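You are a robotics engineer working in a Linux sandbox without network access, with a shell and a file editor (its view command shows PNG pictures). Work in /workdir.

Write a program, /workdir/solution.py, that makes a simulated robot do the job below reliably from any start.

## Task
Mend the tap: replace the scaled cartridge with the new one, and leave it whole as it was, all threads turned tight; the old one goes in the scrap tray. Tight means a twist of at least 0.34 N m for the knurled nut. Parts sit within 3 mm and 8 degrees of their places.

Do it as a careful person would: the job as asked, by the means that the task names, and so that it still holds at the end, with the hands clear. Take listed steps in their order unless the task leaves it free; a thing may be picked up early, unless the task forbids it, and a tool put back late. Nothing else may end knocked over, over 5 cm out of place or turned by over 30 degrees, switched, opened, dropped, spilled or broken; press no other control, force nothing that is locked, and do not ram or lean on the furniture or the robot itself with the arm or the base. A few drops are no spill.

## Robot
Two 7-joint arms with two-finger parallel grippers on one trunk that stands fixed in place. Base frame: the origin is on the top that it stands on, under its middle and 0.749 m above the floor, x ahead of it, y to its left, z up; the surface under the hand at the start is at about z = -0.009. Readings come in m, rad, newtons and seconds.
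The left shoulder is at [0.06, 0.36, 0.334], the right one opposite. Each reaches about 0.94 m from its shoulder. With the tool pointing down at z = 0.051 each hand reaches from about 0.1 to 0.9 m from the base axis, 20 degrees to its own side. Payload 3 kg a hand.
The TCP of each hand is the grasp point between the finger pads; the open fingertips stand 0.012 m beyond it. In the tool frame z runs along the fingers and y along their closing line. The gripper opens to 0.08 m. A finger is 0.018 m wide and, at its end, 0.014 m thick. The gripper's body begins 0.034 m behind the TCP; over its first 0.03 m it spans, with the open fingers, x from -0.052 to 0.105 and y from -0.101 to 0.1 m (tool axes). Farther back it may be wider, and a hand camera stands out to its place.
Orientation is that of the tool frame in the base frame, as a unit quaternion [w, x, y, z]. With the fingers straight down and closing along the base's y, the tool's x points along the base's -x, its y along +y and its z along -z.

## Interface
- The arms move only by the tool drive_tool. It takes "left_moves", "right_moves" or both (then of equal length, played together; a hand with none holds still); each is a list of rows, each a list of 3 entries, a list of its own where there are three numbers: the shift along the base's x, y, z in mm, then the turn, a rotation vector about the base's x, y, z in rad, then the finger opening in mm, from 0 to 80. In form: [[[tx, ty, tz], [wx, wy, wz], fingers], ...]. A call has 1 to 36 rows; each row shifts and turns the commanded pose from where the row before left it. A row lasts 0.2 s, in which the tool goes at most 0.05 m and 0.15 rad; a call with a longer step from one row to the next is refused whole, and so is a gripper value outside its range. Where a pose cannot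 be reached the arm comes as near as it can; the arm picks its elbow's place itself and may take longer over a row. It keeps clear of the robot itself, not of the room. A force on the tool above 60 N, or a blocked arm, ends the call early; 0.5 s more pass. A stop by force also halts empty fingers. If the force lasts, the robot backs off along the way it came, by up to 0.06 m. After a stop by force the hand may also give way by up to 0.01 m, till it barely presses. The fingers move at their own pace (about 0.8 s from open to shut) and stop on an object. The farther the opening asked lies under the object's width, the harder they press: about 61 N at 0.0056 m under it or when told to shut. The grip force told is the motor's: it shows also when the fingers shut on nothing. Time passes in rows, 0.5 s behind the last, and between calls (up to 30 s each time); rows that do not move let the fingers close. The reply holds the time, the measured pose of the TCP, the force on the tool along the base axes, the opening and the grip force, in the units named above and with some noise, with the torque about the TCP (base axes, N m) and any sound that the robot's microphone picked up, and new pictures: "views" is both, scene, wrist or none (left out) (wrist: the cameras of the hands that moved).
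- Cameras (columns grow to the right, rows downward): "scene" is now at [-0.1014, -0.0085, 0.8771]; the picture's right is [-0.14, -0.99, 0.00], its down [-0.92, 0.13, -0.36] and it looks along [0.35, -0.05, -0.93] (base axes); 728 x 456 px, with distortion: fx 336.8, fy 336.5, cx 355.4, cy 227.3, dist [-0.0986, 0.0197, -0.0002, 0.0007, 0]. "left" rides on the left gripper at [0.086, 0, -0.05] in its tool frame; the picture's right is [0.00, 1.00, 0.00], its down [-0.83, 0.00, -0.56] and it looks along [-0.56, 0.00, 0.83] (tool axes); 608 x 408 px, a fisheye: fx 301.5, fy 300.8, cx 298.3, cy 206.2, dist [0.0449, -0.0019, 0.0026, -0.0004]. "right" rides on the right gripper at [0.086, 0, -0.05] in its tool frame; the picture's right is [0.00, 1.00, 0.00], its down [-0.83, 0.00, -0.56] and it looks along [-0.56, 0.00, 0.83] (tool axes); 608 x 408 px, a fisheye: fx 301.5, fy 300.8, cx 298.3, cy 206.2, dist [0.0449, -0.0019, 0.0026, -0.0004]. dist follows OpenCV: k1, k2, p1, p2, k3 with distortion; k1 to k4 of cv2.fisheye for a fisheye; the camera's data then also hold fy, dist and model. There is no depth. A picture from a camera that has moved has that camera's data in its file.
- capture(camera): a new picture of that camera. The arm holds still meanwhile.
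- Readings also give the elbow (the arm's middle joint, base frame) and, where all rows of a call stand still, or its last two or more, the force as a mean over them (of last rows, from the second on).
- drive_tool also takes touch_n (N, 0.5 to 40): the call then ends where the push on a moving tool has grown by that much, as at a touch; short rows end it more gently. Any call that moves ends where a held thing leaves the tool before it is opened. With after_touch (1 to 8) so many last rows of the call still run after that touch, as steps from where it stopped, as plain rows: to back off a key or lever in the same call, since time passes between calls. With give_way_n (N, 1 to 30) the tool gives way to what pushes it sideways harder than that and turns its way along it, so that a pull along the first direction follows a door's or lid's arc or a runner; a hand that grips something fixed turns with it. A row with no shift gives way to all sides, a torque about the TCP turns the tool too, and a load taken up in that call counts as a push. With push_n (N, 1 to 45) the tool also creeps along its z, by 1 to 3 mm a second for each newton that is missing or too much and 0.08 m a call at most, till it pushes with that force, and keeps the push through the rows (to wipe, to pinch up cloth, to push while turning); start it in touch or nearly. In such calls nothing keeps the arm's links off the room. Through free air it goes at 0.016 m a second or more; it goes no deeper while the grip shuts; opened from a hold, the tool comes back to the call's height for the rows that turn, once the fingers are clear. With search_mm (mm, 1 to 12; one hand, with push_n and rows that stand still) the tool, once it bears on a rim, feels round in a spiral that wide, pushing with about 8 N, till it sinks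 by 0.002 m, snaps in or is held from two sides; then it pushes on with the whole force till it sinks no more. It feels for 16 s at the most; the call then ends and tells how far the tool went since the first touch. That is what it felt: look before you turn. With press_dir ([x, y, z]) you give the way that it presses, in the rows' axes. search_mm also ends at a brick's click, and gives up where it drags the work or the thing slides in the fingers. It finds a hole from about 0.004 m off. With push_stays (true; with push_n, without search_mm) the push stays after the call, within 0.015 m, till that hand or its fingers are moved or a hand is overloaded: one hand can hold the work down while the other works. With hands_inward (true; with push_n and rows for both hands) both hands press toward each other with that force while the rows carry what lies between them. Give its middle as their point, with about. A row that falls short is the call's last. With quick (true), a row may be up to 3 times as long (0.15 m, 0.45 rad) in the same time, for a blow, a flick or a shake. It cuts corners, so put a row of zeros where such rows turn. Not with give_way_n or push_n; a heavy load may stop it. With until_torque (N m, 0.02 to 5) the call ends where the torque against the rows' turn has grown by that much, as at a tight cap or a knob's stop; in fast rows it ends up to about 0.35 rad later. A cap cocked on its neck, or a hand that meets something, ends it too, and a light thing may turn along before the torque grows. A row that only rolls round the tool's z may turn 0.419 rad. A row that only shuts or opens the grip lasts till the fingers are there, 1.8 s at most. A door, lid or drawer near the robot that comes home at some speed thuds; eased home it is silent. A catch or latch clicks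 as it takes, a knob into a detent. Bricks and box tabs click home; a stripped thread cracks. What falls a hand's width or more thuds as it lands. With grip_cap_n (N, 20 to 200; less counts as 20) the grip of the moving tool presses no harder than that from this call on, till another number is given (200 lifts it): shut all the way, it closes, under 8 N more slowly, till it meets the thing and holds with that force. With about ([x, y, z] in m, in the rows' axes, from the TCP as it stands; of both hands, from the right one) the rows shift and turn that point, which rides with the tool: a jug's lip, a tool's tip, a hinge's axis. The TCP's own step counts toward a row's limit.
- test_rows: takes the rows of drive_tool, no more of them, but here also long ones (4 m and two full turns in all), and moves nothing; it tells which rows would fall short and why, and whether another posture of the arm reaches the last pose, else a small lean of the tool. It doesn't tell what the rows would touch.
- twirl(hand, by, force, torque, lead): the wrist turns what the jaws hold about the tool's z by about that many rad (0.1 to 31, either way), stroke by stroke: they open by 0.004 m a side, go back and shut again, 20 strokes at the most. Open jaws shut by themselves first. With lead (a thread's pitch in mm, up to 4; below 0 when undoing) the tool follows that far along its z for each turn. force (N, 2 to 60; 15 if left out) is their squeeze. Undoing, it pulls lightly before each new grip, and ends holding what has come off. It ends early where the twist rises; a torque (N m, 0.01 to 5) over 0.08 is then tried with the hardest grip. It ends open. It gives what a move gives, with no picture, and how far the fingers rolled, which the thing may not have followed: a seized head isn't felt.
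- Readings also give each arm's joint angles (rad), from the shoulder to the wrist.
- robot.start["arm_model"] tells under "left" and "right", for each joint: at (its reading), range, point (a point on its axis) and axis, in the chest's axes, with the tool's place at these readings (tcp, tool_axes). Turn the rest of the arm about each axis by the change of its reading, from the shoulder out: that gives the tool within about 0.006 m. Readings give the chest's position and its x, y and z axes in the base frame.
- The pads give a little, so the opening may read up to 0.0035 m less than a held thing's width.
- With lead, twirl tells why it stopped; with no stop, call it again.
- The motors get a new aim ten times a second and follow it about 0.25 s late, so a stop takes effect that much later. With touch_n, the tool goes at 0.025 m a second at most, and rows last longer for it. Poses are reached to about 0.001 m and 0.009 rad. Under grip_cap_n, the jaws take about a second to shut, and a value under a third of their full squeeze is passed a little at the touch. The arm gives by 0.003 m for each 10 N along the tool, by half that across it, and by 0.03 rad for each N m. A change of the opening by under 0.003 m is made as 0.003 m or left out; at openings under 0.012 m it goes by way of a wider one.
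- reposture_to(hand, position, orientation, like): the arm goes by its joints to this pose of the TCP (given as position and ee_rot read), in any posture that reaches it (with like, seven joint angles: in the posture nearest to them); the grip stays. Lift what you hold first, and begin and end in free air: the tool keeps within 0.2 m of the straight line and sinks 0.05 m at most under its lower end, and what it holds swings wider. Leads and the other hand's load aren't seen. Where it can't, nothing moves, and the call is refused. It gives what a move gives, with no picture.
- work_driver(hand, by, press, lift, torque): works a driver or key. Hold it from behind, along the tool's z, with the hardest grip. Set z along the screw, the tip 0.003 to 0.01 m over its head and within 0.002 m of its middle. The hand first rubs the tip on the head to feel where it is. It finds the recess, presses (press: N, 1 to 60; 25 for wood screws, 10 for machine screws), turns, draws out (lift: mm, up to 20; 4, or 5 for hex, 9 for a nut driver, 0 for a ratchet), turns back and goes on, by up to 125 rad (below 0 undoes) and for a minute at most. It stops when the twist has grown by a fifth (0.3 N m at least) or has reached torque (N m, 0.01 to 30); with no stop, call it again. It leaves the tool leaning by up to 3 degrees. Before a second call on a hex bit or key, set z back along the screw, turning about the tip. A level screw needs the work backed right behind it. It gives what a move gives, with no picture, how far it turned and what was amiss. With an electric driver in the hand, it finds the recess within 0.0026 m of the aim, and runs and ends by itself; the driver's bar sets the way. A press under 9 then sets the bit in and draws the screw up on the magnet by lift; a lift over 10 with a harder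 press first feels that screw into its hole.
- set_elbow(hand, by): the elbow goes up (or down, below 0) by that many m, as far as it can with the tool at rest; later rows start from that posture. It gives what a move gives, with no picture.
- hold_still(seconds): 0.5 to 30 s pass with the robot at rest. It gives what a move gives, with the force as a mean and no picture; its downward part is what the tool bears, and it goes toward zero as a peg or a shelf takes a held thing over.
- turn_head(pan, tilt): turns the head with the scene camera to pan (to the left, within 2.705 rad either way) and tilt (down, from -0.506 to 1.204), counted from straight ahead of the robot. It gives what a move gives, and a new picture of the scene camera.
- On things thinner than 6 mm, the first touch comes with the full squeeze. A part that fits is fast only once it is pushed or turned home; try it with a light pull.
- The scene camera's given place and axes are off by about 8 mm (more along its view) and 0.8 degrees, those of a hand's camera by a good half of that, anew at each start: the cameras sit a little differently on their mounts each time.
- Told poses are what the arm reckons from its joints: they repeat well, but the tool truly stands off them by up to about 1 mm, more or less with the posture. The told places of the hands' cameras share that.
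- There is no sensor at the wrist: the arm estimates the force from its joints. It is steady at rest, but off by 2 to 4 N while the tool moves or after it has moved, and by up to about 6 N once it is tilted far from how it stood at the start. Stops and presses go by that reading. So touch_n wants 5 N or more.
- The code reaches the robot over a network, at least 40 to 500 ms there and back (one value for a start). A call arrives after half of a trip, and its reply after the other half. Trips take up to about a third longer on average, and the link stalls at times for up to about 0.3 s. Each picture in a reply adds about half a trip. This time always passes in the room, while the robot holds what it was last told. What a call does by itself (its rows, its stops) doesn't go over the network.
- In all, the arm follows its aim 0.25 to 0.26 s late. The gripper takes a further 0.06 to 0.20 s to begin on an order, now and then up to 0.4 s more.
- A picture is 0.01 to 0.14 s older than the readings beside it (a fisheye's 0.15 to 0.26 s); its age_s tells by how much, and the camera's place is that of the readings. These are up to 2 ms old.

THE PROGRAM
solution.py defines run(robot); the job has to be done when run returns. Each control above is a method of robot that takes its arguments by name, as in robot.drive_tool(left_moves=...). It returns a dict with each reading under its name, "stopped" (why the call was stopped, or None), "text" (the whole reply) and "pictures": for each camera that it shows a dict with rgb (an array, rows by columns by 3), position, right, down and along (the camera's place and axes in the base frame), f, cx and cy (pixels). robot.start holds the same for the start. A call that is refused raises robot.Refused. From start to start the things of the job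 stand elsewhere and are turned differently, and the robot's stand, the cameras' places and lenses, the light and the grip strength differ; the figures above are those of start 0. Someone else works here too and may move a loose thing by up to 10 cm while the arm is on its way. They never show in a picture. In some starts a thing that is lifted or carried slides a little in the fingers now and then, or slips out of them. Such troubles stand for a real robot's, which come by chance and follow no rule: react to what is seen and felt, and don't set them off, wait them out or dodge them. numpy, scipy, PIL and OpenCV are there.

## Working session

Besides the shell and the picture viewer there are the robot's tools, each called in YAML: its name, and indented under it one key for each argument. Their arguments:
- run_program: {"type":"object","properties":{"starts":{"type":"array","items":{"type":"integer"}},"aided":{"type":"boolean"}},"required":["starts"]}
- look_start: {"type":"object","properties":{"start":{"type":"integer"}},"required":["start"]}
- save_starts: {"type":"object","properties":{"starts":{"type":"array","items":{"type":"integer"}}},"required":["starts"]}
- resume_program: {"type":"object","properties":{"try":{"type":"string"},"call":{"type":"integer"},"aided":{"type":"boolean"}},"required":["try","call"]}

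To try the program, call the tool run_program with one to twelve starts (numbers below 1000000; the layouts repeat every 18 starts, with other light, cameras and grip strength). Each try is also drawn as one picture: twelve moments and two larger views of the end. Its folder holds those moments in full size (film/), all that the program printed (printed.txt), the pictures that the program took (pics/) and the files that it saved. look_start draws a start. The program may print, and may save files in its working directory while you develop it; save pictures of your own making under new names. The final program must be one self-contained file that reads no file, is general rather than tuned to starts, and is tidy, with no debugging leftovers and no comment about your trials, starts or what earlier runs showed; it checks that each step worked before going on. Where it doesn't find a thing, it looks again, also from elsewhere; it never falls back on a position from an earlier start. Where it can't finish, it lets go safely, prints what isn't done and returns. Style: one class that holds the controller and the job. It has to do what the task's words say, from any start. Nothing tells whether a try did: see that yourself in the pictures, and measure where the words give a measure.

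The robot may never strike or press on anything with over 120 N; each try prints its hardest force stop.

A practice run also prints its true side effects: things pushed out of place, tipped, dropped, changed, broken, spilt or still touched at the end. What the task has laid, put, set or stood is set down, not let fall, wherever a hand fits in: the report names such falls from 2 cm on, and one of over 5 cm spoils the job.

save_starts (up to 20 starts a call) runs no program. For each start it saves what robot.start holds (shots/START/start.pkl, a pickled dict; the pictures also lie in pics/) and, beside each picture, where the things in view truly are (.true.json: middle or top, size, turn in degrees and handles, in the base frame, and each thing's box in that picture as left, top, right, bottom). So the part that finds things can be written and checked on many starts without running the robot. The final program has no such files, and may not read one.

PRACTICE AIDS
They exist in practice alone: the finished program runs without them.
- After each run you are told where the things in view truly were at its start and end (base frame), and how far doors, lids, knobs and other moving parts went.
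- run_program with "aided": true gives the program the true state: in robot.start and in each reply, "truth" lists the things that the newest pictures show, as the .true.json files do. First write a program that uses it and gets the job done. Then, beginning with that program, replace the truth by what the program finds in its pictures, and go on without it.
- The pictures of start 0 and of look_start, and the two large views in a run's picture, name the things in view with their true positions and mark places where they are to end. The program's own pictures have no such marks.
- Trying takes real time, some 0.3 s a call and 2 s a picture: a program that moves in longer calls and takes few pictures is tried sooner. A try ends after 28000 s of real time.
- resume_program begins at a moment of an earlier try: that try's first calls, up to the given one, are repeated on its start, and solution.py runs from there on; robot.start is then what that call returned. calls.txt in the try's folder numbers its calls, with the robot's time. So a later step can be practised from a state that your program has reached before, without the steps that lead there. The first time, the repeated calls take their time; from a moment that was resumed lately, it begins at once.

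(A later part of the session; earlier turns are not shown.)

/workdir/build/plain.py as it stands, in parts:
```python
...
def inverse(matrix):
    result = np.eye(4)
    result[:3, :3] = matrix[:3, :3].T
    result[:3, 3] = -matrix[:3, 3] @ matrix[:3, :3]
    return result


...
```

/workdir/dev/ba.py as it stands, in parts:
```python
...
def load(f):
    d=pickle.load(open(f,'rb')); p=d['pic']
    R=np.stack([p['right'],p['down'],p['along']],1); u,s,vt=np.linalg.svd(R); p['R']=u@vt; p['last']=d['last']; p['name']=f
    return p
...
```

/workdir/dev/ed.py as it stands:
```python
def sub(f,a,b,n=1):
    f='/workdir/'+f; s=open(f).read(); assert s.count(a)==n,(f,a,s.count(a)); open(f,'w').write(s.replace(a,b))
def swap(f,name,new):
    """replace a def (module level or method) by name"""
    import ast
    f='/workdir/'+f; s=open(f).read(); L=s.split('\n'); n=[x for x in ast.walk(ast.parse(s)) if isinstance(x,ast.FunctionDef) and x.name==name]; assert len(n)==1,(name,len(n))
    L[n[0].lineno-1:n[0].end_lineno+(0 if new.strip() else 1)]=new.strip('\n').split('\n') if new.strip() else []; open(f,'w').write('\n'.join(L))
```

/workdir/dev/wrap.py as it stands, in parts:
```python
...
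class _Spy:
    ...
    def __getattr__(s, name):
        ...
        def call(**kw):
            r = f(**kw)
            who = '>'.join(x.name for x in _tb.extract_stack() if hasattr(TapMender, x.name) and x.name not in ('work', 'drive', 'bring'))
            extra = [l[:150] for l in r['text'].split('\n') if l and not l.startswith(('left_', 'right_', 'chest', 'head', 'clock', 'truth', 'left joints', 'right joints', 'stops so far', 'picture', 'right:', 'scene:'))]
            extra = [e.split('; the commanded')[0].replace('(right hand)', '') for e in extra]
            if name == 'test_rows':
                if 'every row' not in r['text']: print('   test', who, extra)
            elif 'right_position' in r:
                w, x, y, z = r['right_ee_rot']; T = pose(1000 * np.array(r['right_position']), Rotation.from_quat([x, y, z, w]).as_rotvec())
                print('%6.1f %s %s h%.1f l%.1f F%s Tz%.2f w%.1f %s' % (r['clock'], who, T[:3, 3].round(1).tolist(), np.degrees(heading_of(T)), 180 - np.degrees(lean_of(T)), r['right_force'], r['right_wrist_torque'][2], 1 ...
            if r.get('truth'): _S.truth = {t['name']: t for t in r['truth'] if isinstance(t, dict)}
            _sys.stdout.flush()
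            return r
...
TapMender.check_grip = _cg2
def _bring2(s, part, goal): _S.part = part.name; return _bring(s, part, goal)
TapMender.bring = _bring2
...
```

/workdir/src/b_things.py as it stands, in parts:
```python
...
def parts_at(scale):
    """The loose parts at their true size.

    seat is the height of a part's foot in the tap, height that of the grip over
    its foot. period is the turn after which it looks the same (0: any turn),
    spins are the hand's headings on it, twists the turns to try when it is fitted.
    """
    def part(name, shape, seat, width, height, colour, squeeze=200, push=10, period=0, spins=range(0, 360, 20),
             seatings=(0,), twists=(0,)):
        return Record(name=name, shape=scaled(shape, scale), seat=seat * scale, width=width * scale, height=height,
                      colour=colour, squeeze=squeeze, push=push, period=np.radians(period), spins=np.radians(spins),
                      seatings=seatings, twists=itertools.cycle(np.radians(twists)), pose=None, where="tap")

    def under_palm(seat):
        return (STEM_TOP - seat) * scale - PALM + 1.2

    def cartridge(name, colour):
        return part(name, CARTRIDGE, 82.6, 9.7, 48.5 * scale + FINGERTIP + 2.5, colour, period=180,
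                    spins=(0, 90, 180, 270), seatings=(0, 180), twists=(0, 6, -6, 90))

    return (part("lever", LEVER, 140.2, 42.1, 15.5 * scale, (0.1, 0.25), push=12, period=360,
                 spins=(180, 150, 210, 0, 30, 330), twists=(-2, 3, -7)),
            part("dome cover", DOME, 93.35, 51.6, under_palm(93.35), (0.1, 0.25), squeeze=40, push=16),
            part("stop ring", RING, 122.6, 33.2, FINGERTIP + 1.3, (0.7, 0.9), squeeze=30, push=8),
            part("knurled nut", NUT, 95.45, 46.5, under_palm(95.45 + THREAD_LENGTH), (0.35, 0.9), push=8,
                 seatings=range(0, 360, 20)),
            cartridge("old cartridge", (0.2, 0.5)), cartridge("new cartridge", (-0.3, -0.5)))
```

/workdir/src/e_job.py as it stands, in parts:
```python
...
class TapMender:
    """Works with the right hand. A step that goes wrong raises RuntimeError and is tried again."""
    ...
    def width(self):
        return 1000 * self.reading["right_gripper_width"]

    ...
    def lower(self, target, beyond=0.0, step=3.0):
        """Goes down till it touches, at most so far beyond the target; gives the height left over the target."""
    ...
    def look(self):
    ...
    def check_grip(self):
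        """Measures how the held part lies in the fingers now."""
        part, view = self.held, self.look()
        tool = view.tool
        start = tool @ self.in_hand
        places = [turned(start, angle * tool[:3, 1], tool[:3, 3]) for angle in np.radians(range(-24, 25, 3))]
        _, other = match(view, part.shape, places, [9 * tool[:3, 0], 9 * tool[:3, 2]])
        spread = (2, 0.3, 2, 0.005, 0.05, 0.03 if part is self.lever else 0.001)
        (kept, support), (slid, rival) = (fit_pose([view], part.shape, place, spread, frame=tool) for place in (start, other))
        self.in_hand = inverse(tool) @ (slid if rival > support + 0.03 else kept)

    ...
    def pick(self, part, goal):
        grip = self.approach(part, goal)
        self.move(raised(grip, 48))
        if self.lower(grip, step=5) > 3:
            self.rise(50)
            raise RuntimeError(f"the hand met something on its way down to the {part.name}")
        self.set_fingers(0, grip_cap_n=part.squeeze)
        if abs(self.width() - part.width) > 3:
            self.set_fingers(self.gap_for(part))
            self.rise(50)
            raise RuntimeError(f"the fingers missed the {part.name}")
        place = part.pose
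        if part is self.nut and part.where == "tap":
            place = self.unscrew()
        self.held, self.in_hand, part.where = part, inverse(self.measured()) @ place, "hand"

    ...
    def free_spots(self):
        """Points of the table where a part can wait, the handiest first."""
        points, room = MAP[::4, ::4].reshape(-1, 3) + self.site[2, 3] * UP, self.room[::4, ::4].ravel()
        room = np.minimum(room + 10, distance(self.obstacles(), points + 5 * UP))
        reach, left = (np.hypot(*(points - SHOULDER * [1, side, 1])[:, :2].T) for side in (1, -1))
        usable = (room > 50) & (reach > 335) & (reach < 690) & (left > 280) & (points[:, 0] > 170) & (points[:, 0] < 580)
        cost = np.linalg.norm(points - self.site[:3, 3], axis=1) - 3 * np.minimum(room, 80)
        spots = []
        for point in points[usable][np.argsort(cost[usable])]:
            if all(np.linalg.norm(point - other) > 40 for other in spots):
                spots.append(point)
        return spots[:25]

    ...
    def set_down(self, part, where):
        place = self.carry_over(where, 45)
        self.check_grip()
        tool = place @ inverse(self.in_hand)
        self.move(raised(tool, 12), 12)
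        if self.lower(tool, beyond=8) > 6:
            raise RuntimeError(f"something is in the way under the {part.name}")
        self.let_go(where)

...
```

View /workdir/pics/f.png

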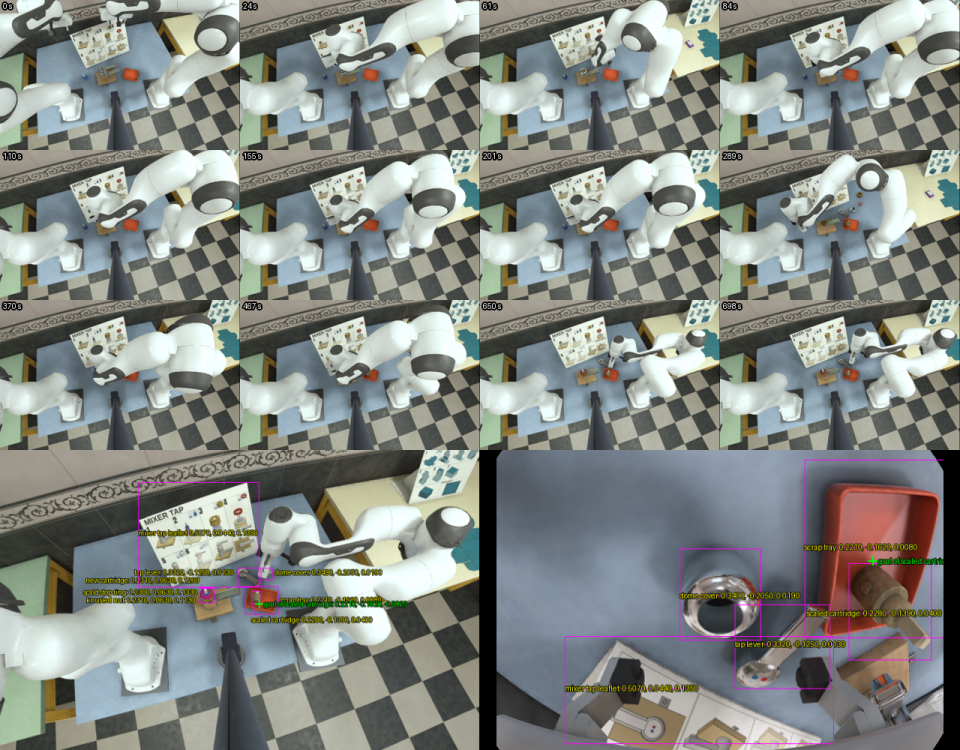

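```bash
cd /workdir && cat > /tmp/e.py <<'E'
exec(open('dev/ed.py').read())
f='src/e_job.py'; g='src/b_things.py'
sub(g,'squeeze=40, push=16','squeeze=20, push=16')
sub(g,'squeeze=30, push=8','squeeze=20, push=8')
sub(f,'if abs(self.width() - part.width) > 3:','if not -5 < self.width() - part.width < 3:')
sub(f,'if self.lower(tool, beyond=8) > 6:','if self.lower(tool, beyond=8, step=1.5) > 6:')
sub(f,'(reach > 335)','(reach > 365)')
sub(f,'self.in_hand = inverse(tool) @ (slid if rival > support + 0.03 else kept)','self.in_hand = inverse(tool) @ (slid if rival > support + 0.25 else start)')
w='dev/wrap.py'
sub(w,"1000 * r['right_gripper_width'], extra or ''))","1000 * r['right_gripper_width'], (extra or '') if 'travel' not in who else (r['right_joint angles'], extra)))")
sub(w,"def _bring2","""_pick = TapMender.pick
def _pick2(s, *a): _pick(s, *a); s.look()
TapMender.pick = _pick2
def _bring2""")
E
python3 /tmp/e.py && ./mk; python3 -c "
import pickle; print(pickle.load(open('shots/0/start.pkl','rb')).keys())"
```

```text
1159 build/plain.py
dict_keys(['stopped', 'text', 'clock', 'left_position', 'left_ee_rot', 'left_force', 'left_wrist_torque', 'left_gripper_width', 'left_gripper_force', 'left_joint angles', 'left_elbow', 'right_position', 'right_ee_rot', 'right_force', 'right_wrist_torque', 'right_gripper_width', 'right_gripper_force', 'right_joint angles', 'right_elbow', 'chest position', 'chest axes', 'head pan, tilt', 'pictures', 'arm_model'])
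```

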